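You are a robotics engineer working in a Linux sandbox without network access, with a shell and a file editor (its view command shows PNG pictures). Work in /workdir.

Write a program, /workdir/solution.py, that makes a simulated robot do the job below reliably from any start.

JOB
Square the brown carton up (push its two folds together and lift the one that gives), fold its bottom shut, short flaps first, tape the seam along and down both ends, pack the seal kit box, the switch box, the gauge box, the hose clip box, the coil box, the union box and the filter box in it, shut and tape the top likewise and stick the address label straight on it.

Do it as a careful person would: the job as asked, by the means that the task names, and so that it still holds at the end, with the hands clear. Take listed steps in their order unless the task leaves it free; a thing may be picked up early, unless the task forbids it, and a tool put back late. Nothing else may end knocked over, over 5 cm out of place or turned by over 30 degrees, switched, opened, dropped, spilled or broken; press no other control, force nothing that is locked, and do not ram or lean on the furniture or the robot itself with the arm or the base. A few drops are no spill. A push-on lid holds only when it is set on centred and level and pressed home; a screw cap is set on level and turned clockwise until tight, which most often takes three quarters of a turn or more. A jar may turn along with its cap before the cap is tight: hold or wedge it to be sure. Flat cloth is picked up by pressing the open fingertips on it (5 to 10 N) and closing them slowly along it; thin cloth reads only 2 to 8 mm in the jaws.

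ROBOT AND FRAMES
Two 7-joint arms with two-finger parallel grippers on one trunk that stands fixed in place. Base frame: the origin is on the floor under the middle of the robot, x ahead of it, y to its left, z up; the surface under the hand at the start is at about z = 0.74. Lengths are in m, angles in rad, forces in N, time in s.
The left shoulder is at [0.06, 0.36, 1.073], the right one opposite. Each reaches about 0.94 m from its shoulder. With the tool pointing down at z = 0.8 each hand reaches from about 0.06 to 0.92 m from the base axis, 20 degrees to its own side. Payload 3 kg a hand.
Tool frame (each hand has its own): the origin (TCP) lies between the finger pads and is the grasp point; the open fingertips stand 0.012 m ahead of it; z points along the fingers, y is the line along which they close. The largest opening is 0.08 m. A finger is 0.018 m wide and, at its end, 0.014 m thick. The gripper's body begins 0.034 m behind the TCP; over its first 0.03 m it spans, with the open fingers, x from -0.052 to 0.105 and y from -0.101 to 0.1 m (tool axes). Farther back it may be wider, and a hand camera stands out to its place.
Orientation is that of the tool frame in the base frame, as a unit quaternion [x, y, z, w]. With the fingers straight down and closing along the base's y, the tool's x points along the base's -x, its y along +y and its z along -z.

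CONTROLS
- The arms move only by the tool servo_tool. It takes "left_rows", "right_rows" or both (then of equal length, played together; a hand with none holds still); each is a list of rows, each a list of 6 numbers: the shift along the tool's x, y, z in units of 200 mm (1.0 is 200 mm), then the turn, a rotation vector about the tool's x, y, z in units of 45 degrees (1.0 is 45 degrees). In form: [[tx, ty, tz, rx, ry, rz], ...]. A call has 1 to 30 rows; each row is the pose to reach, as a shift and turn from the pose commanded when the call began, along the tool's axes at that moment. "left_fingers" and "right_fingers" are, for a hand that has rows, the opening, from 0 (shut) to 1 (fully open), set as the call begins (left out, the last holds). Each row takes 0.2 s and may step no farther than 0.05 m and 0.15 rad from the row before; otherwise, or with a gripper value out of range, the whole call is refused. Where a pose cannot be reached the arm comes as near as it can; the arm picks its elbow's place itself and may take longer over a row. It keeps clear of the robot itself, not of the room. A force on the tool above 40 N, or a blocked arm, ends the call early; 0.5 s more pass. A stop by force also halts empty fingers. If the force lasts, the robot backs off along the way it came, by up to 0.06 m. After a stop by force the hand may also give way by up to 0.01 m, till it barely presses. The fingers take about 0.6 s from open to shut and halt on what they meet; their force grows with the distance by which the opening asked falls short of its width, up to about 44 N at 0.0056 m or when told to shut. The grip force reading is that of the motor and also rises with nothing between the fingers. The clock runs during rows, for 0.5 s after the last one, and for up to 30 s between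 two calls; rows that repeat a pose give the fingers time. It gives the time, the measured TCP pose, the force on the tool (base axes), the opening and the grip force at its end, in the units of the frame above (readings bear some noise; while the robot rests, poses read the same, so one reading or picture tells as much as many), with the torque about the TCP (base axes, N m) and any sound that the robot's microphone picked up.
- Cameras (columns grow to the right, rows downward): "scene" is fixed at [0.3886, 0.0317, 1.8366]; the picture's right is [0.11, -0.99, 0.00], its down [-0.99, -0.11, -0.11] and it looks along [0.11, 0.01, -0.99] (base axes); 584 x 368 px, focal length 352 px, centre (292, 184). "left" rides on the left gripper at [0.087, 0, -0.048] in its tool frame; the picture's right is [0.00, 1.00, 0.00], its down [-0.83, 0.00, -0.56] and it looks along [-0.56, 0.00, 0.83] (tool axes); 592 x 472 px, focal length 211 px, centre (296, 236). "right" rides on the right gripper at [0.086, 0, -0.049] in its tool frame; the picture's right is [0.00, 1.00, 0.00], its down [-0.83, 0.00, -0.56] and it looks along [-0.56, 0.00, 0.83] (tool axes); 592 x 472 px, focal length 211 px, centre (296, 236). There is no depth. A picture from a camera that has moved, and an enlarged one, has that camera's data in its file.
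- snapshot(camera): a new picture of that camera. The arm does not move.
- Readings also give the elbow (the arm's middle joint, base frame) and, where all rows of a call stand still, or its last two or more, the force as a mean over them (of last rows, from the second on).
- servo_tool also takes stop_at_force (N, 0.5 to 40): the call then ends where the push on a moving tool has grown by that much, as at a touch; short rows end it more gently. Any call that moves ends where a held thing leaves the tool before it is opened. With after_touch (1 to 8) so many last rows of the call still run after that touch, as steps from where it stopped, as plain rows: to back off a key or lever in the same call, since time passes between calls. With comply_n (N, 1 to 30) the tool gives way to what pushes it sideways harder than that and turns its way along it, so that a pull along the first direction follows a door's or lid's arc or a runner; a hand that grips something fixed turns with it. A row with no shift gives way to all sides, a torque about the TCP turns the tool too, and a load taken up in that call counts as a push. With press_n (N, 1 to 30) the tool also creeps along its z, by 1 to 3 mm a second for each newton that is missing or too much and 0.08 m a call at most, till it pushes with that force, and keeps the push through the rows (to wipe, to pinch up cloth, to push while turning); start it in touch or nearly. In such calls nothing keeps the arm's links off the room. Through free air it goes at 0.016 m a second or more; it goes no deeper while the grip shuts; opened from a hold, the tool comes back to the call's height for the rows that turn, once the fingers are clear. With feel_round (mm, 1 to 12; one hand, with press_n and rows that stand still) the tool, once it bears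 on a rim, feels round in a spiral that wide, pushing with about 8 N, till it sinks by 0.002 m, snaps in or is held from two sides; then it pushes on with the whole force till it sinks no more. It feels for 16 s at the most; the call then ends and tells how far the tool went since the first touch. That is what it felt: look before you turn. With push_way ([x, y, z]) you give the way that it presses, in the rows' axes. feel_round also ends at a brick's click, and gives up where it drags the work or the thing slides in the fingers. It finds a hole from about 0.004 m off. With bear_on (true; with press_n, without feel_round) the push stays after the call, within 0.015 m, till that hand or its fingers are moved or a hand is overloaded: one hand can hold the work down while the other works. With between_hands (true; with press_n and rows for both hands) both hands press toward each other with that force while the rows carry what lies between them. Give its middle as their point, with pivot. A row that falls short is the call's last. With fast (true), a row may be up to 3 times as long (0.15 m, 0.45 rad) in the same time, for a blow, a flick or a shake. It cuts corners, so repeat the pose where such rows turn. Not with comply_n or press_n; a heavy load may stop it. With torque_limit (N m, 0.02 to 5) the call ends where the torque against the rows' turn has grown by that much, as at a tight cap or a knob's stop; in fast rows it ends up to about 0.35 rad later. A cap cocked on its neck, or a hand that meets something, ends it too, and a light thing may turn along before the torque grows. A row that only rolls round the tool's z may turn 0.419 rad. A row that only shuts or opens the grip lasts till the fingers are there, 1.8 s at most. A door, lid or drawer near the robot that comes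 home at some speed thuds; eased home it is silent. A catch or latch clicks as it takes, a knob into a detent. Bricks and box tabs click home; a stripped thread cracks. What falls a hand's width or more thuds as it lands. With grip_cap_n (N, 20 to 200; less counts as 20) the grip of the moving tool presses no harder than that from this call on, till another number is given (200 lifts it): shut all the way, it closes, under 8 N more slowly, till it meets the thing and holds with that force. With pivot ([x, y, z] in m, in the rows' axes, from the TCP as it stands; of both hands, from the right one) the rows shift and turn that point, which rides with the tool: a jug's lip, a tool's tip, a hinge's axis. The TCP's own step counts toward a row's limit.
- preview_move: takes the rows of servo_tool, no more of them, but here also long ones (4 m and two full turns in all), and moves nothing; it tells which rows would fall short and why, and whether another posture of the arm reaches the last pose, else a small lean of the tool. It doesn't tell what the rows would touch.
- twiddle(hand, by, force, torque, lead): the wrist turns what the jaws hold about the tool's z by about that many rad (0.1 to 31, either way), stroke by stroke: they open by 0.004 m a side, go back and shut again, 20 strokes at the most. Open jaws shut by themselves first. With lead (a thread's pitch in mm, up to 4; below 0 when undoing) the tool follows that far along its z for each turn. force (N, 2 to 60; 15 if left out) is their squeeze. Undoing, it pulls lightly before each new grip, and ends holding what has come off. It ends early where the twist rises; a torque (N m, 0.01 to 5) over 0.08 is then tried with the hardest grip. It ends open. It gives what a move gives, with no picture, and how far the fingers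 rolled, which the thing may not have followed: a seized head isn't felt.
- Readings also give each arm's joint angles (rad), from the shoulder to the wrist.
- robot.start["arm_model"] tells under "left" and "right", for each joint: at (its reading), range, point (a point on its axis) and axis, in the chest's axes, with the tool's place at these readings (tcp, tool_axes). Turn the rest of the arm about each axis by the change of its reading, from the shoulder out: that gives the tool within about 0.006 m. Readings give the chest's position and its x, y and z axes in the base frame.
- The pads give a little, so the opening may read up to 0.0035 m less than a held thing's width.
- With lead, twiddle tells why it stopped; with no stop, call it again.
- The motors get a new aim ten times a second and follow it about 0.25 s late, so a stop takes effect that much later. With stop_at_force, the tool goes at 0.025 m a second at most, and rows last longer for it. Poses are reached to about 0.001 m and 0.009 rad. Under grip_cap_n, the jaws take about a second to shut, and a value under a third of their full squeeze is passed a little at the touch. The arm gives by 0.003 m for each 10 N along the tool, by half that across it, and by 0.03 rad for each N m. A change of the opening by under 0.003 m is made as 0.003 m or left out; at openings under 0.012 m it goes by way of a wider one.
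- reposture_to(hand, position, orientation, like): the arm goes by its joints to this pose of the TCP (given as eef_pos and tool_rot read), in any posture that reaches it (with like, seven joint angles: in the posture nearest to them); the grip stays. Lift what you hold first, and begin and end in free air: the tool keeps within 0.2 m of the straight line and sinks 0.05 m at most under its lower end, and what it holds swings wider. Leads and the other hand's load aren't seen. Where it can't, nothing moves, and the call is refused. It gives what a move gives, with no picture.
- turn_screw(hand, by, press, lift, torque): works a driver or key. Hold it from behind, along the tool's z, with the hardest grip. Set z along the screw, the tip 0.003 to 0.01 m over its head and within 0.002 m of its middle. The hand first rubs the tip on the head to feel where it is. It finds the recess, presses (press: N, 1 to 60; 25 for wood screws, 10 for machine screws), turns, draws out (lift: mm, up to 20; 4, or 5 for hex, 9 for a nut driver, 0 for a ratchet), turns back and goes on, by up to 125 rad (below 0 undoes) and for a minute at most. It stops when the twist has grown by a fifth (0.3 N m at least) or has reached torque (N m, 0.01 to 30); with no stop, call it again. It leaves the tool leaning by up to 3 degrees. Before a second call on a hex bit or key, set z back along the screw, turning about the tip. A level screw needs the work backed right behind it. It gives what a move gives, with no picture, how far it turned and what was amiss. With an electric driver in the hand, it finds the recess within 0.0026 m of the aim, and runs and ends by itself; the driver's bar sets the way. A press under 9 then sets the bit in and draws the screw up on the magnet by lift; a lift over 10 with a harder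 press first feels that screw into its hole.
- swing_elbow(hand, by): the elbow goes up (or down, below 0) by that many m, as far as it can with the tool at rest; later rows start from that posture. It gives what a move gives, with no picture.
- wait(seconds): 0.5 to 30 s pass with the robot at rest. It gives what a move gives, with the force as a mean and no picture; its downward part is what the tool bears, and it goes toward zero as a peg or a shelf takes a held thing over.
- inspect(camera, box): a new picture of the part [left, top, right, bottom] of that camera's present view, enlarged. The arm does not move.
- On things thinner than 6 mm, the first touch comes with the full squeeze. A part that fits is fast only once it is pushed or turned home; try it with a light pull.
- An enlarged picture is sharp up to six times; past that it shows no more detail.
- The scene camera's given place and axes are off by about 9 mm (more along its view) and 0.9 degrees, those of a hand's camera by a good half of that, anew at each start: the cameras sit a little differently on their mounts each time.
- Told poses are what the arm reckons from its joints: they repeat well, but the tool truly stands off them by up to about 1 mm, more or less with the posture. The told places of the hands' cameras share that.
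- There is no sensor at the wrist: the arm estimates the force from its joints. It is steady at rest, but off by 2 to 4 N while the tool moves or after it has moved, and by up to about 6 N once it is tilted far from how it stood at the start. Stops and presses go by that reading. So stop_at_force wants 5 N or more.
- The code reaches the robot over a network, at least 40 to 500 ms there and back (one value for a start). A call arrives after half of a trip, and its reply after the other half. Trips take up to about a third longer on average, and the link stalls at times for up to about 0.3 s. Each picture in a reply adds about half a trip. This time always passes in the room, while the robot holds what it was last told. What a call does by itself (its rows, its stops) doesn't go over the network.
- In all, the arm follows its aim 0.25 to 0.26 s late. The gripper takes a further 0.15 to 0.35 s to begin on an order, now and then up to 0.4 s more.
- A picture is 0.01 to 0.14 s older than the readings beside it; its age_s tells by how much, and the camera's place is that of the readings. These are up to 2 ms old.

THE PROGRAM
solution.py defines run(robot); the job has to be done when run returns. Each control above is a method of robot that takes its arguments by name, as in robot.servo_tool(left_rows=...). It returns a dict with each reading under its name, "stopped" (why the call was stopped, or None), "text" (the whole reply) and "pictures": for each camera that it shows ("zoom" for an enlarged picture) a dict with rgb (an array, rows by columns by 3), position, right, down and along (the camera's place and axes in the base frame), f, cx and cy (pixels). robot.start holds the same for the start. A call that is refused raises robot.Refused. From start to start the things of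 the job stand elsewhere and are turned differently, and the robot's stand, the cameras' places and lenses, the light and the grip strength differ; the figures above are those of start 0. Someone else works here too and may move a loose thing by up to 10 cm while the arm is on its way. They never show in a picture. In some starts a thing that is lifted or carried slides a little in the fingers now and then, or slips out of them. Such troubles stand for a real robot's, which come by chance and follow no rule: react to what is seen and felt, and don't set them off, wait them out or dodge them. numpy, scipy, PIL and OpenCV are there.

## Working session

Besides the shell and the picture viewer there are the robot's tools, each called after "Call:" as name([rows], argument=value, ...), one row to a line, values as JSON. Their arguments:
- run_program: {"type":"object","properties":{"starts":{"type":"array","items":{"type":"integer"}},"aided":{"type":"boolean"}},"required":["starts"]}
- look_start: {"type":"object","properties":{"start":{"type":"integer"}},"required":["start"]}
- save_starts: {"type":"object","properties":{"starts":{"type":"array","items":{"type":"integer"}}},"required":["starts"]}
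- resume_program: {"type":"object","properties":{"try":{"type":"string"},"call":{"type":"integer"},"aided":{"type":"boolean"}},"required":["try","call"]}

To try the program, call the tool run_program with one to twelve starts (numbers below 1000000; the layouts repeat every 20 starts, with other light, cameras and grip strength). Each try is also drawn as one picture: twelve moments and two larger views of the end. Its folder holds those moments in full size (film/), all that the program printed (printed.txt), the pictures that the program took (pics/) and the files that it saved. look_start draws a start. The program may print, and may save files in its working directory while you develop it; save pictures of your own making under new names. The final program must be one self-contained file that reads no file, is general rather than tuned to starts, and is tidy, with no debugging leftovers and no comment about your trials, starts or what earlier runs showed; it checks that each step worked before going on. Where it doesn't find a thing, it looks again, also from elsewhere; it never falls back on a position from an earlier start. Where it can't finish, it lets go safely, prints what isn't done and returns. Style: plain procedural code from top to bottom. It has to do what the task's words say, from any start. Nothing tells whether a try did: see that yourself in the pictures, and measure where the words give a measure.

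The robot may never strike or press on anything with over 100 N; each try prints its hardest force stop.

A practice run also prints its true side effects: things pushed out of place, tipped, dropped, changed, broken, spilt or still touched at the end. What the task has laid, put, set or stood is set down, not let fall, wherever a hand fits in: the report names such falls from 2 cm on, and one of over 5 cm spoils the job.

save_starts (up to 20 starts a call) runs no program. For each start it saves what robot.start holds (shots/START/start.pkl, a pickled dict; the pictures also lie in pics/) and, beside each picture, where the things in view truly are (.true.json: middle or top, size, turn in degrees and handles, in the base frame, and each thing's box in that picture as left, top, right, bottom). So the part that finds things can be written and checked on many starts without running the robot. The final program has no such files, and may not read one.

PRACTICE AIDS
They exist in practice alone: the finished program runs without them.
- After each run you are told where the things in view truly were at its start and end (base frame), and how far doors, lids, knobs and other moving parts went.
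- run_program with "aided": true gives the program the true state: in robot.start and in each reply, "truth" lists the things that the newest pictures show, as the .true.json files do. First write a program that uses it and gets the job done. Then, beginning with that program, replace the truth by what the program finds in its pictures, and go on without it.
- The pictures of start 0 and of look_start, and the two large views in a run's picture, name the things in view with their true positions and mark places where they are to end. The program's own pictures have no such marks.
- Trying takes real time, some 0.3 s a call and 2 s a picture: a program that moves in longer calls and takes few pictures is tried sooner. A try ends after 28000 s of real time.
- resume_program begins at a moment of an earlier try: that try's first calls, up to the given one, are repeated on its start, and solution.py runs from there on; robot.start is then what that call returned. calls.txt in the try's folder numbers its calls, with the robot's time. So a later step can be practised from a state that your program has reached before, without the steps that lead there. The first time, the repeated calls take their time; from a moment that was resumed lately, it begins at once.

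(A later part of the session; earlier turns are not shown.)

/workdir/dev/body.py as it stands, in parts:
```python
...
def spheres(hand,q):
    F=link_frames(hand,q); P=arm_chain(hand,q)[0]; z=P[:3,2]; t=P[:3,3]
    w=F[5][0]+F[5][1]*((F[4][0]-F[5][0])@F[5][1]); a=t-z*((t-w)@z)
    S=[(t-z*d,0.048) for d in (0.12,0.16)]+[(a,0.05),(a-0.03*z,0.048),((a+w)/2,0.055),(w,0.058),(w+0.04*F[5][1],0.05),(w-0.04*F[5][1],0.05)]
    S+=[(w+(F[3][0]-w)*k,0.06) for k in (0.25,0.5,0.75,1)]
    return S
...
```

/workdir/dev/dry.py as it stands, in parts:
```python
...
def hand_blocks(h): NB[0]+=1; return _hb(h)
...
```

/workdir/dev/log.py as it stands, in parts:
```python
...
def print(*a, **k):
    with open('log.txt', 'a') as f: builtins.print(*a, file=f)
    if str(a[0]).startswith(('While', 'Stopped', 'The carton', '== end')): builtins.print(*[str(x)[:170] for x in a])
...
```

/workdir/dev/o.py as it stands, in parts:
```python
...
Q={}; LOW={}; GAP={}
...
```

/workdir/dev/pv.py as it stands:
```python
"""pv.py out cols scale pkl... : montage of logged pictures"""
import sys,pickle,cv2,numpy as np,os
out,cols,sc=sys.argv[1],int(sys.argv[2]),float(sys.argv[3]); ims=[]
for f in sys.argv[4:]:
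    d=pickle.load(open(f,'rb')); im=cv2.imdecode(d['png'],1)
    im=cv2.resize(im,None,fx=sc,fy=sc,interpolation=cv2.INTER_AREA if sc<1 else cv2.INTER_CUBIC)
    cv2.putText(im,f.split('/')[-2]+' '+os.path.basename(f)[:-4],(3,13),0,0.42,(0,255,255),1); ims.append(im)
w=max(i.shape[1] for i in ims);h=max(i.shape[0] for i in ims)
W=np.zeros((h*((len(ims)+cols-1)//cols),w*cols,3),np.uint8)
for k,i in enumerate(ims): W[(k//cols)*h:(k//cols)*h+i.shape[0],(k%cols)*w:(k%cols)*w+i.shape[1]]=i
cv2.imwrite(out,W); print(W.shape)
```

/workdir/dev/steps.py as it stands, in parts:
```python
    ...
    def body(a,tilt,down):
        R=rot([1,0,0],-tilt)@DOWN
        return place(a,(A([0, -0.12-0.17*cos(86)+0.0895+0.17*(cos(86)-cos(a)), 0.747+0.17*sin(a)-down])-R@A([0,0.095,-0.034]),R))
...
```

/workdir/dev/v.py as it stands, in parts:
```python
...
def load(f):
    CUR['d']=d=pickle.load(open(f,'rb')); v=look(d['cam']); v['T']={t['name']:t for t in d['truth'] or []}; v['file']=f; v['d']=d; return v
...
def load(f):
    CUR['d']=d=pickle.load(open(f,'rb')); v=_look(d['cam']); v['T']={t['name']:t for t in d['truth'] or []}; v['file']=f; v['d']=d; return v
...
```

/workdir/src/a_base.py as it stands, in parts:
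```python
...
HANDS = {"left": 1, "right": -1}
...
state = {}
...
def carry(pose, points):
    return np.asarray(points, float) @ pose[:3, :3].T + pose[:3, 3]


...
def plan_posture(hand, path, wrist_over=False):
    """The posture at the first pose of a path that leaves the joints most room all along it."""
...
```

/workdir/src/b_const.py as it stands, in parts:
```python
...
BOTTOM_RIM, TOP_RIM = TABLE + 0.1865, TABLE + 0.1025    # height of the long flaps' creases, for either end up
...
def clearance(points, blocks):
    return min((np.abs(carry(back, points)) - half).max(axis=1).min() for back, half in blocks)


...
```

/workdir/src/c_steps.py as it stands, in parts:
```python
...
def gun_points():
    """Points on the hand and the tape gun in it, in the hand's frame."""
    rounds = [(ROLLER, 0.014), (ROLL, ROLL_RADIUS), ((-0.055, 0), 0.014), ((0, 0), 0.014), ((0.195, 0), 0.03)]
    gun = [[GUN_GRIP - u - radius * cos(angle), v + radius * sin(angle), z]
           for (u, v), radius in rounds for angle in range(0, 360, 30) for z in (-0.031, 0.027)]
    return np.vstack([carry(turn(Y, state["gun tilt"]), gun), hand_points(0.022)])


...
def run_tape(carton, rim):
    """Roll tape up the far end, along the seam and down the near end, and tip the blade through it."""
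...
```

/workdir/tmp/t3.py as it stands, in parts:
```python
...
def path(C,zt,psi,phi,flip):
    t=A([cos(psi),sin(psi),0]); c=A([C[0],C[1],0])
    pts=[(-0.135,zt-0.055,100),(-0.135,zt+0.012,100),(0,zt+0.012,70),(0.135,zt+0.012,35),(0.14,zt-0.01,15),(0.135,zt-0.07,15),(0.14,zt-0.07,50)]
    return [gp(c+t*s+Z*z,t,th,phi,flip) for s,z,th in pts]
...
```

```bash
cd /workdir && cat src/d2_see.py && cat dev/lg.sh && ls runs/082_start2 | head -20
```

```text
# ---------------------------------------------------------------- where to look from

def place_of(pose):
    return [pose[0, 3], pose[1, 3], yaw_of(pose)]


def overview(hand):
    """A picture from high over the hand's half of the table."""
    visit(hand, shift(0.36, 0.29 * HANDS[hand] - 0.05, TABLE + 0.45) @ turn(Y, -10) @ down(0, 0, 0))
    return look(hand)


def views_round(hand, point, yaws, height):
    """Pictures of a point on the table, one by one, from those of several sides that the arm gets to."""
    for yaw in yaws:
        pose = ground(*point, yaw) @ down(0.086 - 0.5 * height, 0, TABLE + height)
        if plan_posture(hand, [pose])[0] > 0.05:
            with suppress(Failed):
                travel(hand, pose)
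                yield look(hand)


def seek(name, finder, *sources):
    """Look for a thing in one picture after another till it is found."""
    for view in chain(*sources):
        pose = finder([view])
        if pose is not None:
            return pose
    raise Failed(f"the {name} is nowhere to be seen")


# ---------------------------------------------------------------- the table and the cameras

def calibrate():
    """Find how the cameras really sit on the hands, from pictures of the flat carton from several sides."""
    def mount(values):
        return shift(*values[:3]) @ turn(X, values[3]) @ turn(Y, values[4]) @ turn(Z, values[5])

    def flat(values, view=None):
        return carton_shape("lying", [*values[:3], FLAT_RACK, 0, 0, 0, 0])

    def as_seen(values, view):
        error = mount(values[3:9] if view["hand"] == "left" else values[9:])
        return carry(np.linalg.inv(error @ view["back"]) @ view["back"], flat(values))

    starts = [[x, y, yaw] for x in (0.4, 0.5, 0.6, 0.7) for y in (-0.2, -0.1, 0, 0.1) for yaw in (-25, 0, 25)]
    views = [overview(hand) for hand in HANDS]
    place = search(flat, starts, (0.03, 0.03, 8), views, "card")
    middle = carry(ground(*place), [0, -0.085, 0])[:2]
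    for hand, yaws in (("left", (-20, -75, -130)), ("right", (-15, 40, 90))):
        views += views_round(hand, middle, yaws, 0.3)
        views.append(overview(hand))
    values, _ = refine(as_seen, place.tolist() + [0] * 12, [0.02, 0.02, 5] + 2 * ([0.005] * 3 + [0.5] * 3),
                       views, "card", (10, 5, 2, 2))
    if min(edge_share([view], as_seen(values, view), "card") for view in views) < 0.5:
        raise Failed("the pictures of the flat carton do not agree")
    state["mounts"] = {"left": mount(values[3:9]), "right": mount(values[9:])}
    state.update(lie="lying", carton=ground(*values[:3]), rack=FLAT_RACK, flaps=np.zeros(4))


def see_table(views):
    """Find the table's front edge and left side, and the foot of the leaflet at its back."""
    xs, ys = np.arange(0.2, 1.05, 0.004), np.arange(-0.5, 0.8, 0.004)
    points = np.stack(np.meshgrid(xs, ys, [TABLE], indexing="ij"), axis=-1)[:, :, 0]
    top, white = (sum(sample(likeness(view, colours), project(view, points)) for view in views) > 0
                  for colours in ("dark card", "white"))
    state["edge"] = xs[np.argmax(top[:, ys < 0.35].mean(axis=1) > 0.7)]
    front = (xs > state["edge"]) & (xs < state["edge"] + 0.35)
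    state["side"] = ys[::-1][np.argmax(top[front].mean(axis=0)[::-1] > 0.6)]
    state["leaflet"] = xs[np.argmax((white[:, ys < 0.35].sum(axis=1) > 60) & (xs > state["edge"] + 0.3))]


# ---------------------------------------------------------------- the loose things

def find(model, groups, views, colours, least=0.55):
    """The best fit of a thing that lies on a level, from several groups of starts; None if none is good."""
    fits = [refine(model, search(model, starts, (0.008, 0.008, 8), views, colours), (0.005, 0.005, 6), views, colours)
            for starts in groups]
    values, share = max(fits, key=lambda fit: fit[1], default=(None, 0))
    return ground(*values) if share > least else None


def at_blobs(views, colours, height, depth, yaws):
    places = []
    for place in [place for view in views for place in blobs(view, colours, height, depth)]:
        if all(np.linalg.norm(place - other) > 0.02 for other in places):
            places.append(place)
    return [[[*place, yaw] for yaw in yaws] for place in places]


def find_box(name, views, near=None):
    size, colour = BOXES[name]["size"], BOXES[name]["colour"]
    groups = [[place_of(near)]] if near is not None else at_blobs(
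        views, colour, TABLE + size[2] / 2, state["leaflet"] - 0.015, range(0, 180, 20))
    return find(lambda values, view: box_shape(size, values), groups, views, colour)


def find_gun(views, near=None):
    groups = [[place_of(near)]] if near is not None else at_blobs(
        views, "blue", TABLE + 0.03, state["leaflet"], range(0, 360, 15))
    return find(gun_shape, groups, views, "blue tape")


def find_label(views, height, near=None):
    groups = [[place_of(near)]] if near is not None else at_blobs(
        views, "white", height, state["leaflet"] + 0.2, range(-90, 90, 15))
    label = find(lambda values, view: label_shape(values, height), groups, views, "white", 0.75)
    return None if label is None else ground(*label[:2, 3], wrap(yaw_of(label), 180))


def still_there(name, old, new):
    if new is None or apart(old, new)[0] > 0.02 or apart(old, new)[1] > 0.25:
        raise Failed(f"the {name} is no longer where it was seen")
    return new


def box_field():
    return state["leaflet"] - 0.18, state["side"] - 0.33


def see_box(name):
    state["boxes"][name] = seek(
        name, lambda views: find_box(name, views), map(overview, ["left"]),
        views_round("left", box_field(), (-90, -30, -150, 30), 0.36), map(overview, HANDS),
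        views_round("right", (state["edge"] + 0.25, -0.35), (0, 70), 0.36), map(overview, ["right"]))


def confirm_box(name):
    old = state["boxes"][name]
    state["boxes"][name] = still_there(name, old, find_box(name, [look("left")], old))
    return state["boxes"][name]


def see_gun():
    field = state["edge"] + 0.2, state["gun"][1, 3] if "gun" in state else -0.45
    state["gun"] = seek("tape gun", find_gun, map(look, ["right"]), views_round("right", field, (0, 50, -50), 0.36),
                        map(overview, ["right"]))


def confirm_gun():
    state["gun"] = still_there("tape gun", state["gun"], find_gun([look("right")], state["gun"]))


def handle_tilt():
    """The angle of the held gun's handle about the line on which the jaws close, from how wide it looks."""
    def handle(values, view):
        held = pose_of("right") @ shift(0, values[0], 0) @ turn(Z, values[1]) @ turn(Y, values[2])
        return [cuboid(held, (0.02, -0.011, -0.012), (0.09, 0.011, 0))]

    return search(handle, [[0, 0, tilt] for tilt in range(-20, 21, 4)], (0.002, 2, 2), [look("right")], "blue")[2]


def see_gun_tilt():
    state["gun tilt"] = handle_tilt() - state["gun level"]
    if abs(state["gun tilt"]) > 15:
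        raise Failed("the tape gun has slid too far in the fingers")


def see_label():
    field = state["leaflet"] - 0.04, state["feeder"][1, 3] if "feeder" in state else -0.33
    state["label"] = state["feeder"] = seek("label", lambda views: find_label(views, FEEDER_TOP), map(look, ["right"]),
                                            views_round("right", field, (0, 40, -40), 0.33))


def confirm_label():
    state["label"] = still_there("label", state["label"], find_label([look("right")], FEEDER_TOP, state["label"]))


def see_label_on_carton():
    """Whether the label lies flat on the carton's top."""
    label = find_label([look(hand) for hand in HANDS], TOP_RIM + CARD, state["carton"] @ shift(0, -0.044, 0))
    if label is not None:
        state["label"] = label
    return label is not None


# ---------------------------------------------------------------- the carton

def fit_carton(lie, places, views):
    """The carton's values in one lie that fit the pictures best, and the share of its outline that matches."""
    def model(values, view):
        return carton_shape(lie, values)

    racks = (FLAT_RACK, 45, 90, 130) if lie == "lying" else (90,)
    folds = [(0, 0, 0, 0)]
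    if lie in ("bottom up", "upright"):
        folds += [(62, 62, 0, 0), (88, 88, 52, 52), (90, 90, 90, 90)]
    free = np.full(4, len(folds) > 1)
    found = [search(model, [[*place, rack, *fold] for place in places], [0.02, 0.02, 6] + [0] * 5, views, "card")
             for rack in racks for fold in folds]
    values = search(model, found, [0.005, 0.005, 2, 8 * (lie == "lying"), *(24 * free)], views, "card")
    return refine(model, values, [0.005, 0.005, 2, 2, *(1 + 5 * free)], views, "card", (5, 3, 2))


def see_carton(guesses):
    """Look at the carton with both hands clear, first for the guessed lies and poses, then for any."""
    park()
    views = [look(hand) for hand in HANDS]
    fits = [(*fit_carton(lie, [place_of(pose)], views), lie) for lie, pose in guesses.items()]
    if max(share for _, share, _ in fits) < 0.65:
        views += [overview(hand) for hand in HANDS]
        places = [state["carton"][:2, 3] + (x, y) for x in (-0.07, 0, 0.07) for y in (-0.07, 0, 0.07)]
        fits = [(*fit_carton(lie, [(*place, yaw_of(pose) + yaw) for place in places], views), lie)
                for lie, pose in guesses.items() for yaw in (0, 35, -35, 70, -70)]
        park()
    values, share, lie = max(fits, key=lambda fit: fit[1])
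    if share < 0.5:
        raise Failed("the carton cannot be made out")
    state.update(lie=lie, carton=ground(*values[:3]), rack=values[3], flaps=np.minimum(values[4:], 90))
    return lie


def follow_carton(views):
    """Where these pictures put the carton, taken in the shape in which it was last seen."""
    def model(values, view):
        return carton_shape(state["lie"], [*values, state["rack"], *state["flaps"]])

    old = place_of(state["carton"])
    new, share = refine(model, search(model, [old], (0.02, 0.02, 6), views, "card"), (0.004, 0.004, 2), views, "card")
    old, old_share = refine(model, old, (0.002, 0.002, 1), views, "card")
    return ground(*(new if share > old_share + 0.1 else old))


def confirm_carton(*hands):
    distance, angle = apart(state["carton"], follow_carton([look(hand) for hand in hands]))
    if distance > 0.008 or angle > 0.08:
        raise Failed("the carton is no longer where it was seen")


def see_inside(name):
    """Whether the box lies in the open carton."""
    lane, colour = BOXES[name]["stow"][0], BOXES[name]["colour"].replace("white", "grey")
    visit("left", state["carton"] @ down(0, lane * CAMERA_OFFSET, TABLE + 0.265, 90 * lane))
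    view = look("left")
    state["carton"] = follow_carton([view, look("right")])
    inside = silhouette(view, [cuboid(state["carton"], (-0.115, -0.08, TABLE + 0.005), (0.115, 0.08, TABLE + 0.07))])
    patch = cv2.morphologyEx((likeness(view, colour) > 0) * inside, cv2.MORPH_CLOSE, np.ones((3, 3)))
    return cv2.morphologyEx(patch, cv2.MORPH_OPEN, np.ones((9, 9))).sum() > 250


def see_tape(rim):
    """Whether tape, richer in colour than the card beside it, lies along the seam and down both ends."""
    carton, top = state["carton"], rim + CARD
    views = [look(hand) for hand in HANDS]
    views += islice(views_round("left", carry(carton, [0.12, 0, 0])[:2], (-115, -100), top - TABLE + 0.17), 1)
    park()
    strips = [(Z, [[x, y, top] for x in np.linspace(-0.105, 0.105, 15)]) for y in (-0.007, 0.007)]
    strips += [(end * X, [[end * (HALF_LONG + CARD), 0, top - z] for z in np.linspace(0.012, 0.032, 6)]) for end in (1, -1)]
    for normal, points in strips:
        richer = np.zeros(len(points))
        for view in views:
            facing = unit(carry(np.linalg.inv(view["back"] @ carton), [0, 0, 0]) - points[0]) @ normal
            left, middle, right = (sample(view["hsv"][..., 1] * view["free"],
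                                          project(view, carry(carton, np.add(points, y * Y)))[None])[0] for y in (0.055, 0, -0.055))
            if facing > 0.15:
                richer = np.maximum(richer, middle - np.maximum(np.maximum(left, right), 0.38))
        if (richer > 0.1).mean() < 0.8:
            return False
    return True
#!/bin/bash
# lg.sh RUN from_pattern nlines
sed 's/  */ /g; s/servo_tool: stopped in//; s/the force on the tool passed its limit at/LIMIT/; s/(the readings are from.\{0,40\} L \[/L [/; s/the force on the tool changed by as much as was asked; the commanded/touch/' /workdir/runs/$1/log.txt | grep -v '^While' | grep -A${3:-999} -m1 "${2:-stage 0}" | cut -c1-${4:-200}
calls.txt
film
film.png
log.txt
pics
printed.txt
solution.py
state0.pkl
state1.pkl
state2.pkl
state3.pkl
state4.pkl
state5.pkl
v002_calibrate_left.pkl
v004_calibrate_right.pkl
v006_calibrate_left.pkl
v008_calibrate_left.pkl
v010_calibrate_left.pkl
v012_calibrate_right.pkl
v014_calibrate_right.pkl
```

View /workdir/runs/082_start2/film.png

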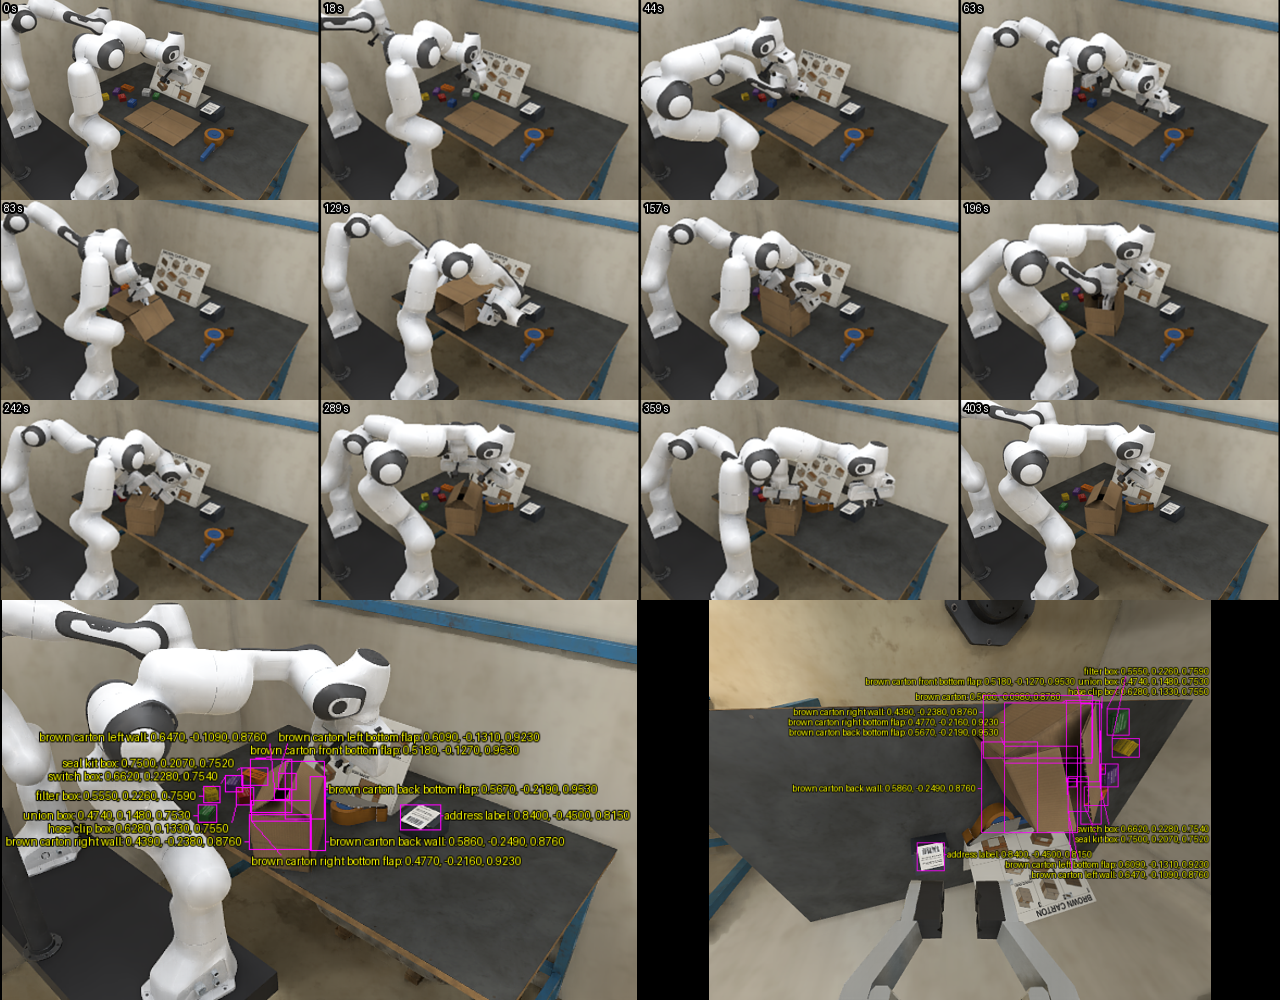

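```bash
cd /workdir && dev/lg.sh 082_start2 'stage 5' 32 260; grep -n "stopped in row" runs/082_start2/log.txt | cut -c1-600 | head -3; sed -n '138,152p' runs/082_start2/calls.txt | cut -c1-200
```

```text
== stage 5 taping the bottom: call 109 t=250
 gun [ 0.538 -0.628 5.173] err [ 0.9 -0.3] 0.2
 call 123 t=273  row 22 (left hand): LIMIT 40 N L [0.4779, -0.22, 0.9461] [0.5, 1.4, 8.9] R [0.6807, -0.2658, 1.0555] [-2.8, 2.2, 1.2]
 carton bottom up [ 0.544 -0.175 31.886] rack 87.6 [90. 88. 53. 55.] share 0.90 err [ 43.4 -75.9] -0.1
 carton bottom up [ 0.544 -0.174 31.78 ] rack 87.6 [90. 85. 53. 55.] share 0.90 err [ 43. -76.4] -0.2
 carton bottom up [ 0.544 -0.174 31.88 ] rack 87.6 [90. 85. 53. 55.] share 0.90 err [ 43.5 -76.2] -0.1
 carton bottom up [ 0.543 -0.174 31.835] rack 87.7 [90. 86. 53. 55.] share 0.88 err [ 43.4 -75.8] -0.2
 carton bottom up [ 0.543 -0.174 31.805] rack 87.6 [90. 90. 53. 55.] share 0.89 err [ 43.3 -76. ] -0.2
Stopped: could not tape the bottom. Not done: taping the bottom, turning the carton over, packing the boxes, folding the top shut, taping the top, sticking the label on.
== end: call 211 t=403
15:      call 123 t=273 servo_tool: stopped in row 22 (left hand): the force on the tool passed its limit at 40 N (the readings are from  L [0.4779, -0.22, 0.9461] [0.5, 1.4, 8.9] R [0.6807, -0.2658, 1.0555] [-2.8, 2.2, 1.2]
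16:While trying to tape the bottom: stopped in row 22 (left hand): the force on the tool passed its limit at 40 N (the readings are from after the stop); the commanded pose is now the measured one.
138 297.6 s reposture_to
139 297.6 s snapshot
140 300.8 s reposture_to
141 300.8 s snapshot
142 304.5 s reposture_to
143 304.6 s snapshot
144 306.9 s reposture_to
145 307.0 s snapshot
146 308.8 s reposture_to
147 310.2 s servo_tool
148 312.6 s servo_tool
149 314.9 s reposture_to
150 315.0 s snapshot
151 315.1 s snapshot
152 318.3 s reposture_to
```

```bash
cd /workdir && sed -n '110,137p' runs/082_start2/calls.txt | cut -c1-100 | tr '\n' ';'; ls runs/082_start2/ | grep '^v1[1-4]'; cat dev/log.py | head -70; cat dev/body.py | head -40
```

```text
110 253.5 s reposture_to;111 253.6 s snapshot;112 253.7 s snapshot;113 258.1 s servo_tool;114 260.1 s reposture_to;115 260.1 s snapshot;116 261.7 s servo_tool;117 261.8 s snapshot;118 263.0 s servo_tool;119 265.0 s servo_tool;120 266.8 s servo_tool;121 266.8 s snapshot;122 268.1 s servo_tool;123 272.9 s servo_tool;124 274.5 s servo_tool;125 276.0 s servo_tool;126 279.3 s reposture_to;127 280.7 s servo_tool;128 282.9 s servo_tool;129 285.4 s reposture_to;130 285.4 s snapshot;131 285.6 s snapshot;132 288.7 s reposture_to;133 288.8 s snapshot;134 288.9 s snapshot;135 293.3 s servo_tool;136 295.2 s reposture_to;137 295.3 s snapshot;v111_confirmcarton_left.pkl
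v112_confirmcarton_right.pkl
v115_seegun_right.pkl
v117_confirmgun_right.pkl
v121_stage_right.pkl
v130_seecarton_left.pkl
v131_seecarton_right.pkl
v133_confirmcarton_left.pkl
v134_confirmcarton_right.pkl
v137_seegun_right.pkl
v139_seegun_right.pkl
v141_seegun_right.pkl
v143_seegun_right.pkl
v145_seegun_right.pkl


# ================= DEV logging
import pickle, base64, traceback
DEV = dict(n=0, k=0, T={}, stage='')
import builtins
def print(*a, **k):
    with open('log.txt', 'a') as f: builtins.print(*a, file=f)
    if str(a[0]).startswith(('While', 'Stopped', 'The carton', '== end')): builtins.print(*[str(x)[:170] for x in a])
np.set_printoptions(precision=3, suppress=True, linewidth=200)
_call = call
def call(control, **a):
    DEV['n'] += 1
    try:
        r = _call(control, **a)
    except Failed:
        DEV['n'] -= 1
        print('      REFUSED', control, a.get('hand'), np.round(a.get('position', [0]), 3))
        raise
    snd = [v for k, v in r.items() if 'sound' in k and v]
    if r.get('stopped') or snd:
        print('      call %d t=%.0f %s: %s %s' % (DEV['n'], r['t'], control, (r['stopped'] or '')[:100], snd or ''), 'L', r['left_eef_pos'], r['left_ft_force'], 'R', r['right_eef_pos'], r['right_ft_force'])
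    if 'fell short' in r['text'] or 'falls short' in r['text']:
        print('      call %d' % DEV['n'], [l for l in r['text'].split('\n') if 'short' in l][:2])
    for h in HANDS:
        f = np.linalg.norm(r.get(h + '_ft_force', 0))
        if f > 27: print('      call %d force %s %.0f at' % (DEV['n'], h, f), r[h + '_eef_pos'])
    if r.get('pictures'):
        for cam, pic in r['pictures'].items():
            d = {k: v for k, v in pic.items() if k != 'rgb'}
            src = a.get('camera')
            d.update(png=cv2.imencode('.png', pic['rgb'][..., ::-1])[1], truth=r.get('truth'), cam=src, zoom=cam == 'zoom', tag=DEV.get('tag'), stage=DEV['stage'], k=DEV['k'],
                     hands={h: pose_of(h) for h in HANDS}, gaps={h: opening(h) for h in HANDS}, t=state['reply']['t'], n=DEV['n'])
            pickle.dump(d, open('v%03d_%s_%s.pkl' % (DEV['n'], DEV.get('tag'), src), 'wb'))
        DEV['T'].update({t['name']: t for t in r.get('truth') or []})
    return r

def _tagged(name, after=None):
    f = globals()[name]
    def g(*a, **k):
        old = DEV.get('tag'); DEV['tag'] = name.replace('_', '')
        try:
            r = f(*a, **k)
            if after: after(r, *a)
            return r
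        finally: DEV['tag'] = old
    globals()[name] = g
def _truth(name):
    return next((t for t in state['reply'].get('truth') or [] if t['name'] == name), None)
def _err(pose, name, period=90):
    t = DEV['T'].get(name)
    if t is None: return ''
    c = t['handles'][0] if 'gun' in name else t['centre']
    return 'err %s %.1f' % (np.round(1000 * (pose[:2, 3] - c[:2]), 1), wrap(yaw_of(pose) - t['yaw'], period))
def _carton_note(r, *a):
    print('    carton', r, np.array(place_of(state['carton'])), 'rack %.1f' % state['rack'], np.round(state['flaps']), 'share %.2f' % DEV['share'], _err(state['carton'], 'brown carton'))
_fit_carton = fit_carton
def fit_carton(lie, places, views):
    r = _fit_carton(lie, places, views); DEV['share'] = max(r[1], DEV['share'] if DEV.get('share_n') == DEV['n'] else 0); DEV['share_n'] = DEV['n']
    if len(places) > 1: print('      wide search', lie, '%.2f' % r[1])
    return r
_follow = follow_carton
def follow_carton(views):
    r = _follow(views); d = apart(r, state['carton'])
    if d[0] > 0.004 or d[1] > 0.03: print('      follow', DEV['n'], 'moved %.1f mm %.1f deg' % (1000 * d[0], np.degrees(d[1])))
    return r
_tagged('see_carton', _carton_note)
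_tagged('confirm_box', lambda r, n: print('    ', n, np.array(place_of(r)), _err(r, n)))
_tagged('confirm_gun', lambda r: print('     gun', np.array(place_of(state['gun'])), _err(state['gun'], 'blue tape gun', 360)))
_tagged('confirm_label', lambda r: print('     label', np.array(place_of(state['label'])), _err(state['label'], 'address label')))
def link_frames(hand,q):
    model,pose=state['arms'][hand],state['chest']; out=[]
    for point,axis,change in zip(model['point'],model['axis'],q-model['at']):
        out.append((carry(pose,point),pose[:3,:3]@axis))
        s=turn(axis,np.degrees(change)); s[:3,3]=point-s[:3,:3]@point; pose=pose@s
    return out
def spheres(hand,q):
    F=link_frames(hand,q); P=arm_chain(hand,q)[0]; z=P[:3,2]; t=P[:3,3]
    w=F[5][0]+F[5][1]*((F[4][0]-F[5][0])@F[5][1]); a=t-z*((t-w)@z)
    S=[(t-z*d,0.048) for d in (0.12,0.16)]+[(a,0.05),(a-0.03*z,0.048),((a+w)/2,0.055),(w,0.058),(w+0.04*F[5][1],0.05),(w-0.04*F[5][1],0.05)]
    S+=[(w+(F[3][0]-w)*k,0.06) for k in (0.25,0.5,0.75,1)]
    return S
def leaflet_gap(p,foot,ylo):
    """distance from the wedge-shaped stand"""
    s=np.clip((p[0]-foot)*0.452+(p[2]-TABLE)*0.892,0,0.297)
    d=np.hypot(p[0]-foot-0.452*s,p[2]-TABLE-0.892*s)*(1 if (p[2]-TABLE)*0.452>(p[0]-foot)*0.892 or s>=0.297 else 0)
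    return np.hypot(d,max(0,ylo-p[1]))
```

```bash
cd /workdir && ls runs/082_start2/film; cat runs/082_start2/printed.txt | cut -c1-300 | head; python3 dev/pv.py /tmp/a.png 3 0.7 runs/082_start2/v121* runs/082_start2/v130* runs/082_start2/v131* runs/082_start2/v137* runs/082_start2/v139* runs/082_start2/v141*; python3 - <<'E'
import pickle
for n in ('v121_stage_right','v130_seecarton_left','v131_seecarton_right','v137_seegun_right','v139_seegun_right','v141_seegun_right'):
    d=pickle.load(open(f'/workdir/runs/082_start2/{n}.pkl','rb'))
    print(n,d['gaps'],[ (t['name'],t['centre'],t['yaw']) for t in d['truth'] if 'gun' in t['name']])
E
```

```text
00_0s.png
01_18s.png
02_44s.png
03_63s.png
04_83s.png
05_129s.png
06_157s.png
07_196s.png
08_242s.png
09_289s.png
10_359s.png
11_403s.png
While trying to tape the bottom: stopped in row 22 (left hand): the force on the tool passed its limit at 40 N (the readings are from after the stop); the commanded pose 
While trying to tape the bottom: the tape gun is nowhere to be seen.
While trying to tape the bottom: the tape gun is nowhere to be seen.
While trying to tape the bottom: the tape gun is nowhere to be seen.
While trying to tape the bottom: the tape gun is nowhere to be seen.
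Stopped: could not tape the bottom. Not done: taping the bottom, turning the carton over, packing the boxes, folding the top shut, taping the top, sticking the label on.
== end: call 211 t=403
(660, 1242, 3)
v121_stage_right {'left': 0.0791, 'right': 0.022} [('blue tape gun', [0.629, -0.604, 0.769], 5.0)]
v130_seecarton_left {'left': 0.0798, 'right': 0.015} []
v131_seecarton_right {'left': 0.0798, 'right': 0.015} []
v137_seegun_right {'left': 0.0791, 'right': 0.015} []
v139_seegun_right {'left': 0.0791, 'right': 0.015} []
v141_seegun_right {'left': 0.0791, 'right': 0.015} []
```

View /tmp/a.png

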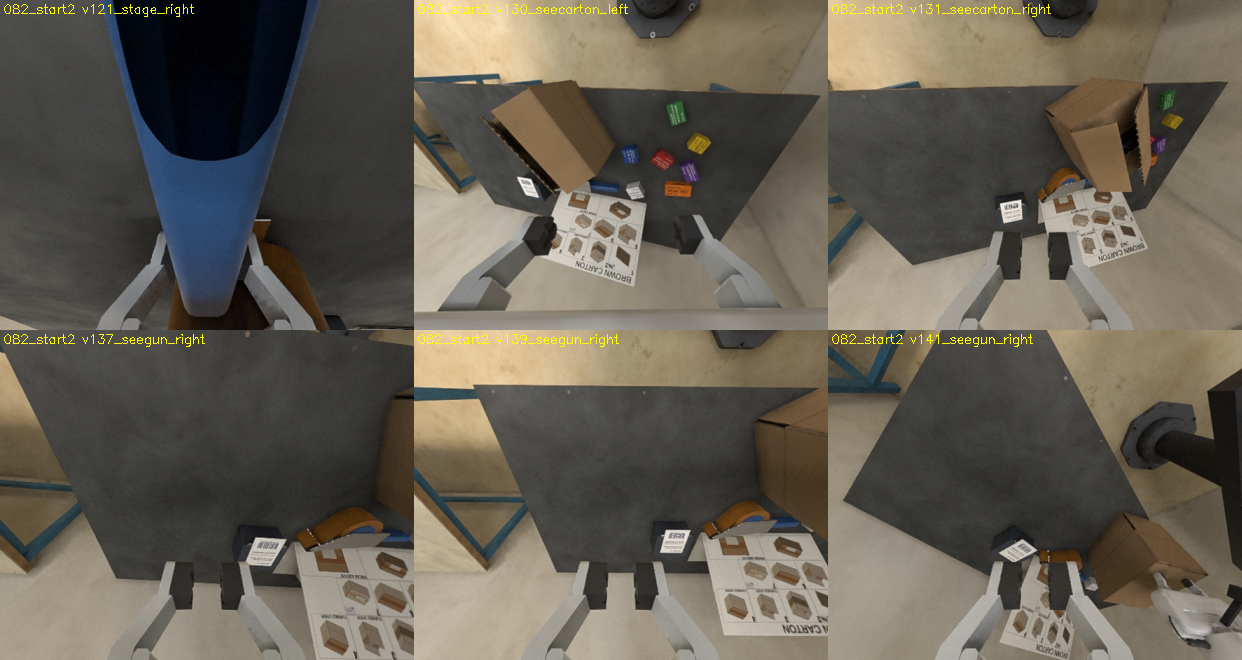

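```bash
cd /workdir && cat dev/o.py | head -60; sed -n '70,140p' dev/log.py; cat dev/build.py
```

```text
"""kinematic dry run of the real sources with stubbed vision"""
import pickle,types,time,sys,json,glob,os
os.chdir('/workdir')
for f in ('a_base','b_const','c_steps','d1_fit','d2_see','e_job'): exec(compile(open('src/%s.py'%f).read(),f,'exec'))
sys.path.insert(0,'/workdir/dev')
from layouts import things as layout_things
np.set_printoptions(precision=2,suppress=True,linewidth=170)
Q={}; LOW={}; GAP={}
def reset():
    begin(types.SimpleNamespace(start=pickle.load(open('/workdir/shots/6/start.pkl','rb'))))
    Q.update({h:np.array(state['reply'][h+'_joint angles']) for h in HANDS}); LOW.clear()
    state['aim']={h:arm_chain(h,Q[h])[0] for h in HANDS}
def pose_of(h): return state['aim'][h] if 'aim' in state else np.eye(4)
def note(h,r,tag):
    if r<LOW.get(h,(9,))[0]: LOW[h]=(round(float(r),2),tag,Q[h].copy())
def move(paths,step=0.045,grip=None,touch=None):
    for h,path in paths.items():
        for k,P in enumerate(path):
            a=state['aim'][h]; d,an=apart(a,P)
            if touch==6: P=blend(a,P,0.3)
            for part in steps(0,1,1+int(max(d/0.06,an/0.25))):
                Q[h],r=solve_arm(h,blend(a,P,part),Q[h],5,0.1); note(h,r,(sys._getframe(2).f_code.co_name,*np.round(P[:3,3],2).tolist()))
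            state['aim'][h]=P
    return touch==6
def travel(h,*path,wrist_over=False):
    r,q=plan_posture(h,path,wrist_over)
    if q is None: print('  NO POSTURE',h,sys._getframe(1).f_code.co_name,path[0][:3,3]); return
    Q[h]=q; state['aim'][h]=path[0]
def call(*a,**k): pass
def opening(h): return GAP.get(h,0.022)
for _n in ('confirm_carton','see_gun','confirm_gun','see_gun_tilt','see_label','confirm_label'): globals()[_n]=lambda *a:None
handle_tilt=lambda:0
def confirm_box(n): return state['boxes'][n]
_bg=best_grasp
def best_grasp(name,box,packing,blocks):
    g=_bg(name,box,packing,blocks)
    if g is not None: GAP['left']=grasp_width(name,box,g)
    return g
def rep(tag,least=9):
    if min([v[0] for v in LOW.values()]+[9])<least: print(tag,*['%s %s'%(h[0],v) for h,v in sorted(LOW.items()) if v[0]<least])
    LOW.clear()
def layout(k):
    reset(); T=layout_things(k); c=T['brown carton']; l=T['address label']
    return T
reset()
_tagged('confirm_label', lambda r: print('     label', np.array(place_of(state['label'])), _err(state['label'], 'address label')))
_tagged('see_label_on_carton', lambda r: print('     label on carton', r, np.array(place_of(np.linalg.inv(state['carton']) @ state['label']))))
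_tagged('see_gun_tilt', lambda r: abs(state['gun tilt']) > 1.5 and print('     gun tilt %.1f' % state['gun tilt']))
_tagged('see_tape', lambda r, rim: print('     tape', r))
_tagged('see_inside', lambda r, n: r or print('     not inside', n))
_tagged('choose_spot', lambda r: print('    table', state['edge'], state['side'], state['leaflet'], 'spot', state['spot']))
for _n in ('calibrate', 'see_box', 'see_gun', 'see_label', 'confirm_carton'): _tagged(_n)

_move1 = move
def move(paths, **k):
    try: return _move1(paths, **k)
    except Failed as e:
        if 'short' in str(e): print('      call', DEV['n'], 'ASTRAY', *[(h, pose_of(h)[:3, 3], paths[h][-1][:3, 3], state['reply'][h + '_joint angles']) for h in paths])
        raise

def _wrap_stage(i, name, fn):
    def stage():
        if i < DEV.get('from', 0): return
        if i > DEV.get('upto', 99): raise SystemExit
        DEV['stage'] = i; DEV['tag'] = 'stage'
        print('== stage %d %s: call %d t=%.0f' % (i, name, DEV['n'], state['reply']['t']))
        pickle.dump(dict(n=DEV['n'], state={k: v for k, v in state.items() if k not in ('robot', 'reply')}), open('state%d.pkl' % i, 'wb'))
        fn()
    return name, stage
STAGES[:] = [_wrap_stage(i, *s) for i, s in enumerate(STAGES)]
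_begin = begin
def begin(robot):
    if RESUME:
        saved = pickle.loads(base64.b64decode(RESUME[1]))
        state.update(saved['state'], robot=robot, reply=robot.start)
        DEV.update(n=saved['n']); DEV['from'] = RESUME[0]
    else:
        _begin(robot)
    DEV['upto'] = UPTO
_back_off = back_off
def back_off():
    e = __import__('sys').exc_info()[1]
    if e is not None and not isinstance(e, Failed): traceback.print_exc(file=__import__('sys').stdout)
    _back_off()
_run = run
def run(robot):
    try: _run(robot)
    except SystemExit: pass
    print('== end: call %d t=%.0f' % (DEV['n'], state['reply']['t']))
"""build.py [final] [truth] [from=RUN:STAGE] [upto=N]"""
import sys,base64,glob,os
a=sys.argv[1:]; opt=dict(x.split('=') for x in a if '=' in x)
R=lambda f:open('/workdir/'+f).read()
parts=['src/a_base.py','src/b_const.py','src/c_steps.py']+(['dev/hooks.py'] if 'truth' in a else ['src/d1_fit.py','src/d2_see.py'])+['src/e_job.py']
s=''.join(map(R,parts))
if 'final' not in a:
    res=None
    if 'from' in opt:
        run,st=opt['from'].split(':'); f=glob.glob('/workdir/runs/%s/state%s.pkl'%(run if '_' in run else run+'_*',st))[0]
        import pickle; print('resume',os.path.basename(os.path.dirname(f)),'call',pickle.load(open(f,'rb'))['n'])
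        res=(int(st),base64.b64encode(open(f,'rb').read()).decode())
    s+='\nRESUME=%r\nUPTO=%s\n'%(res,opt.get('upto',99))+R('dev/log.py')
    if 'extra' in opt: s+=R('dev/'+opt['extra']+'.py')
open('/workdir/solution.py','w').write(s); compile(s,'solution.py','exec')
```

```bash
cd /workdir && cat > dev/sw.py <<'E'
exec(open('/workdir/dev/o.py').read()); exec(open('dev/body.py').read())
run,st=sys.argv[1],sys.argv[2]
S=pickle.load(open(f'runs/{run}/state{st}.pkl','rb'))['state']; state.update(S)
Q.update({h:plan_posture(h,[state['aim'][h]])[1] for h in HANDS})
_mv=move
def move(paths,**k):
    if sys._getframe(2).f_code.co_name!='swing_gun': return _mv(paths,**k)
    print('swing', 'left',state['aim']['left'][:3,3],Q['left'])
    SL=spheres('left',Q['left'])
    for P in paths['right']:
        _mv({'right':[P]})
        pts=carry(P,gun_points())
        SR=spheres('right',Q['right'])
        arm=min((np.linalg.norm(a-b)-r-s,i,j) for i,(a,r) in enumerate(SR) for j,(b,s) in enumerate(SL))
        g=min((np.linalg.norm(pts-b,axis=1).min()-s,j) for j,(b,s) in enumerate(SL))
        armhand=min(clearance(a[None],hand_blocks('left'))-r for a,r in SR)
        print(P[:3,3],'z',P[:3,2],'hand %.3f'%clearance(pts,hand_blocks('left')),'gun-arm %.3f %d'%g,'arm-arm %.3f %d %d'%arm,'arm-hand %.3f'%armhand,Q['right'])
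run_tape(state['carton'],BOTTOM_RIM if st=='5' else TOP_RIM)
E
python3 dev/sw.py 082_start2 5 2>&1 | head -22 | cut -c1-190
```

```text
swing left [ 0.48 -0.22  0.93] [ 1.08  0.65 -0.17  1.49  0.12  1.01  1.39]
[ 0.6  -0.59  0.84] z [-0.08  0.04 -1.  ] hand 0.182 gun-arm 0.269 0 arm-arm 0.188 9 3 arm-hand 0.099 [-0.37  0.49 -0.04  2.01  0.04  0.74 -0.47]
[ 0.61 -0.56  0.89] z [-0.16  0.09 -0.98] hand 0.164 gun-arm 0.236 0 arm-arm 0.176 9 3 arm-hand 0.088 [-0.33  0.43 -0.03  1.94  0.05  0.96 -0.38]
[ 0.61 -0.53  0.91] z [-0.23  0.14 -0.96] hand 0.147 gun-arm 0.218 0 arm-arm 0.164 9 3 arm-hand 0.085 [-0.31  0.43 -0.01  1.86  0.07  1.12 -0.29]
[ 0.62 -0.5   0.94] z [-0.3   0.19 -0.93] hand 0.130 gun-arm 0.194 0 arm-arm 0.156 9 3 arm-hand 0.082 [-0.28  0.44  0.    1.77  0.11  1.29 -0.21]
[ 0.63 -0.47  0.96] z [-0.36  0.25 -0.9 ] hand 0.109 gun-arm 0.180 0 arm-arm 0.147 9 3 arm-hand 0.082 [-0.26  0.47  0.02  1.67  0.15  1.44 -0.12]
[ 0.64 -0.44  0.98] z [-0.42  0.31 -0.85] hand 0.084 gun-arm 0.150 0 arm-arm 0.139 9 3 arm-hand 0.080 [-0.24  0.5   0.03  1.56  0.2   1.58 -0.03]
[ 0.64 -0.41  0.99] z [-0.47  0.36 -0.8 ] hand 0.061 gun-arm 0.119 0 arm-arm 0.131 9 3 arm-hand 0.065 [-0.22  0.56  0.04  1.47  0.26  1.69  0.06]
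[ 0.65 -0.38  1.01] z [-0.51  0.42 -0.75] hand 0.038 gun-arm 0.095 0 arm-arm 0.125 9 3 arm-hand 0.051 [-0.21  0.61  0.06  1.36  0.32  1.82  0.17]
[ 0.66 -0.35  1.02] z [-0.55  0.48 -0.68] hand 0.034 gun-arm 0.077 1 arm-arm 0.117 10 3 arm-hand 0.037 [-0.19  0.67  0.07  1.26  0.4   1.91  0.27]
[ 0.67 -0.32  1.03] z [-0.58  0.53 -0.62] hand 0.038 gun-arm 0.068 1 arm-arm 0.105 10 3 arm-hand 0.030 [-0.18  0.72  0.08  1.17  0.49  1.98  0.39]
[ 0.67 -0.29  1.02] z [-0.6   0.59 -0.55] hand 0.028 gun-arm 0.068 1 arm-arm 0.091 10 3 arm-hand 0.031 [-0.16  0.79  0.09  1.12  0.57  2.    0.49]
[ 0.68 -0.26  1.06] z [-0.61  0.64 -0.47] hand 0.047 gun-arm 0.075 2 arm-arm 0.084 10 3 arm-hand 0.029 [-0.15  0.83  0.11  1.01  0.69  2.09  0.66]
[ 0.69 -0.23  1.11] z [-0.61  0.69 -0.39] hand 0.071 gun-arm 0.096 3 arm-arm 0.078 10 3 arm-hand 0.027 [-0.14  0.86  0.14  0.89  0.83  2.15  0.86]
[ 0.69 -0.2   1.13] z [-0.6   0.74 -0.32] hand 0.079 gun-arm 0.120 2 arm-arm 0.067 10 3 arm-hand 0.022 [-0.12  0.89  0.16  0.84  0.94  2.15  1.  ]
[ 0.7  -0.17  1.15] z [-0.58  0.78 -0.24] hand 0.067 gun-arm 0.116 3 arm-arm 0.055 10 3 arm-hand 0.014 [-0.1   0.91  0.17  0.82  1.05  2.12  1.13]
[ 0.71 -0.14  1.17] z [-0.56  0.81 -0.16] hand 0.087 gun-arm 0.120 3 arm-arm 0.043 10 3 arm-hand 0.004 [-0.08  0.91  0.19  0.82  1.15  2.07  1.24]
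[ 0.72 -0.11  1.17] z [-0.53  0.85 -0.08] hand 0.108 gun-arm 0.126 2 arm-arm 0.030 10 3 arm-hand -0.008 [-0.05  0.91  0.19  0.87  1.24  1.99  1.3 ]
[ 0.72 -0.08  1.17] z [-0.48  0.88 -0.  ] hand 0.127 gun-arm 0.135 2 arm-arm 0.016 10 3 arm-hand -0.020 [-0.01  0.91  0.19  0.92  1.32  1.92  1.34]
[ 0.72 -0.08  1.15] z [-0.48  0.88  0.  ] hand 0.127 gun-arm 0.135 2 arm-arm 0.013 10 3 arm-hand -0.021 [-0.    0.92  0.17  0.94  1.33  1.92  1.31]
swing left [ 0.53 -0.11  0.93] [ 0.88  0.38 -0.09  2.05  0.38  0.36 -0.6 ]
[ 0.5  -0.38  1.04] z [-0.52  0.85 -0.08] hand 0.134 gun-arm 0.217 0 arm-arm 0.327 0 0 arm-hand 0.234 [-0.35  0.44 -0.07  1.87  0.77  2.17  0.39]
```

```bash
cd /workdir && cat > dev/x1.py <<'E'

def swing_gun_dbg(end):
    _go=go
    def g(hand,*path,**k):
        for i in range(0,len(path),2):
            try:
                _go(hand,*path[i:i+2],**k)
            finally:
                r=state['reply']; builtins.print(i,r['right_eef_pos'],r['right_ft_force'],r['left_ft_force'],r['right_gripper_width'],r['right_elbow'],r['stopped'])
    globals()['go']=g
    try: _sw(end)
    except Failed: builtins.print(state['reply']['text'][:900])
    raise SystemExit
_sw=swing_gun; swing_gun=swing_gun_dbg
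E
python3 dev/build.py from=082_start2:5 extra=x1
```

```text
resume 082_start2 call 109
```

Call:
resume_program(try="082_start2", call=109, aided=true)

```text
start 2: the program ran to its end; ended at 280 s after 23 calls; force stops 0; side effects: spares carton back bottom is still touched; spares carton front bottom is still touched; pk gun is still touched; picture: runs/083_start2/film.png
truly, at the start (base frame, m): brown carton middle [0.61, -0.165, 0.742], turned -90.0 degrees; seal kit box middle [0.75, 0.207, 0.752], turned 98.0 degrees; brown carton inside top [0.565, -0.165, 0.828], turned -90.0 degrees; switch box middle [0.662, 0.228, 0.754], turned 31.0 degrees; gauge box middle [0.791, 0.05, 0.758], turned -62.0 degrees; hose clip box middle [0.628, 0.133, 0.755], turned -119.0 degrees; coil box middle [0.621, 0.024, 0.76], turned 15.0 degrees; union box middle [0.802, -0.033, 0.753], turned -156.0 degrees; filter box middle [0.555, 0.226, 0.759], turned -21.0 degrees; address label middle [0.84, -0.45, 0.815], turned -90.0 degrees; brown carton back wall middle [0.61, -0.335, 0.752], turned to 178.0 degrees (shut 90.0, open 0.0); brown carton back bottom flap middle [0.516, -0.335, 0.752], turned to 0.0 degrees (shut 90.0, open 0.0); brown carton right bottom flap middle [0.52, -0.37, 0.745], turned to -0.0 degrees (shut 90.0, open 0.0); brown carton back top flap middle [0.704, -0.335, 0.752], turned to 0.0 degrees (shut 90.0, open 0.0); brown carton front bottom flap middle [0.516, -0.165, 0.742], turned to 0.0 degrees (shut 90.0, open 0.0); blue tape gun middle [0.629, -0.603, 0.769], turned 5.0 degrees
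truly, at the end (base frame, m): brown carton middle [0.506, -0.102, 0.876], turned -151.0 degrees; seal kit box middle [0.75, 0.207, 0.752], turned 98.0 degrees; brown carton inside top [0.547, -0.178, 0.921], turned -151.0 degrees; switch box middle [0.662, 0.228, 0.754], turned 31.0 degrees; hose clip box middle [0.628, 0.133, 0.755], turned -119.0 degrees; coil box middle [0.621, 0.024, 0.76], turned 15.0 degrees; union box middle [0.474, 0.148, 0.753], turned -156.0 degrees; filter box middle [0.555, 0.226, 0.759], turned -21.0 degrees; address label middle [0.84, -0.45, 0.815], turned -90.0 degrees; brown carton right bottom flap middle [0.477, -0.217, 0.923], turned to 89.8 degrees (shut 90.0, open 0.0); blue tape gun middle [0.739, -0.075, 1.107], turned -162.0 degrees; brown carton right wall middle [0.439, -0.237, 0.876], turned to 88.5 degrees (shut 90.0, open 0.0); brown carton back bottom flap middle [0.565, -0.218, 0.928], turned to 89.1 degrees (shut 90.0, open 0.0); brown carton front bottom flap middle [0.526, -0.139, 0.927], turned to 90.1 degrees (shut 90.0, open 0.0); brown carton back wall middle [0.586, -0.256, 0.876], turned to 91.5 degrees (shut 90.0, open 0.0); brown carton right top flap middle [0.439, -0.237, 0.786], turned to 0.0 degrees (shut 90.0, open 0.0)
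truly, parts that move: brown carton back wall turns from 90 (shut) to 0 (open) degrees: 178 at the start, 45 to 178 on the way, 91.5 at the end; brown carton back bottom flap turns from 90 (shut) to 0 (open) degrees: 0 at the start, 0 to 89.1 on the way, 89.1 at the end; brown carton right bottom flap turns from 90 (shut) to 0 (open) degrees: -0 at the start, -0 to 147.9 on the way, 89.8 at the end; brown carton back top flap turns from 90 (shut) to 0 (open) degrees: 0 at the start, 0 to 0.7 on the way, 0.7 at the end; brown carton front bottom flap turns from 90 (shut) to 0 (open) degrees: 0 at the start, -0.3 to 90.1 on the way, 90.1 at the end; brown carton left bottom flap turns from 90 (shut) to 0 (open) degrees: 0 at the start, 0 to 146.6 on the way, 89.3 at the end; brown carton left wall turns from 90 (shut) to 0 (open) degrees: 2 at the start, 2 to 90.7 on the way, 88.5 at the end; brown carton left top flap turns from 90 (shut) to 0 (open) degrees: 0 at the start, 0 to 0 on the way, -0 at the end
0 [0.6065, -0.5626, 0.8915] [-2.0, -0.6, -3.2] [1.3, -0.5, 13.4] 0.022 [0.2552, -0.4262, 1.3261] None
2 [0.6218, -0.5026, 0.9404] [-2.1, 0.7, -3.4] [1.7, -1.0, 12.8] 0.022 [0.2619, -0.415, 1.3231] None
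4 [0.6362, -0.4424, 0.98] [-1.8, 1.1, -2.6] [0.5, -0.9, 13.3] 0.022 [0.2799, -0.4082, 1.3091] None
6 [0.6508, -0.3827, 1.0104] [-1.9, 0.2, -2.2] [1.3, -0.5, 13.7] 0.022 [0.3039, -0.405, 1.2849] None
8 [0.6647, -0.3224, 1.0294] [-2.1, 0.1, -3.6] [1.7, -0.2, 13.7] 0.022 [0.3281, -0.401, 1.255] None
10 [0.6797, -0.2615, 1.0583] [-3.9, 1.9, -2.9] [-0.3, -2.0, 13.4] 0.022 [0.3472, -0.396, 1.2239] None
12 [0.695, -0.2012, 1.1276] [-2.8, 0.9, -2.4] [1.5, -1.8, 12.4] 0.022 [0.3569, -0.3878, 1.205] None
14 [0.7103, -0.1417, 1.1664] [-1.3, 0.4, -1.8] [0.5, -1.6, 13.1] 0.022 [0.362, -0.3731, 1.1971] None
16 [0.7238, -0.0819, 1.1659] [-4.0, 0.6, -0.9] [0.5, -1.2, 13.1] 0.022 [0.3609, -0.359, 1.1989] None
18 [0.7248, -0.0816, 1.1466] [-3.2, 0.6, -0.7] [0.0, -1.1, 13.4] 0.022 [0.3629, -0.3601, 1.195] None
== end: call 132 t=280
```

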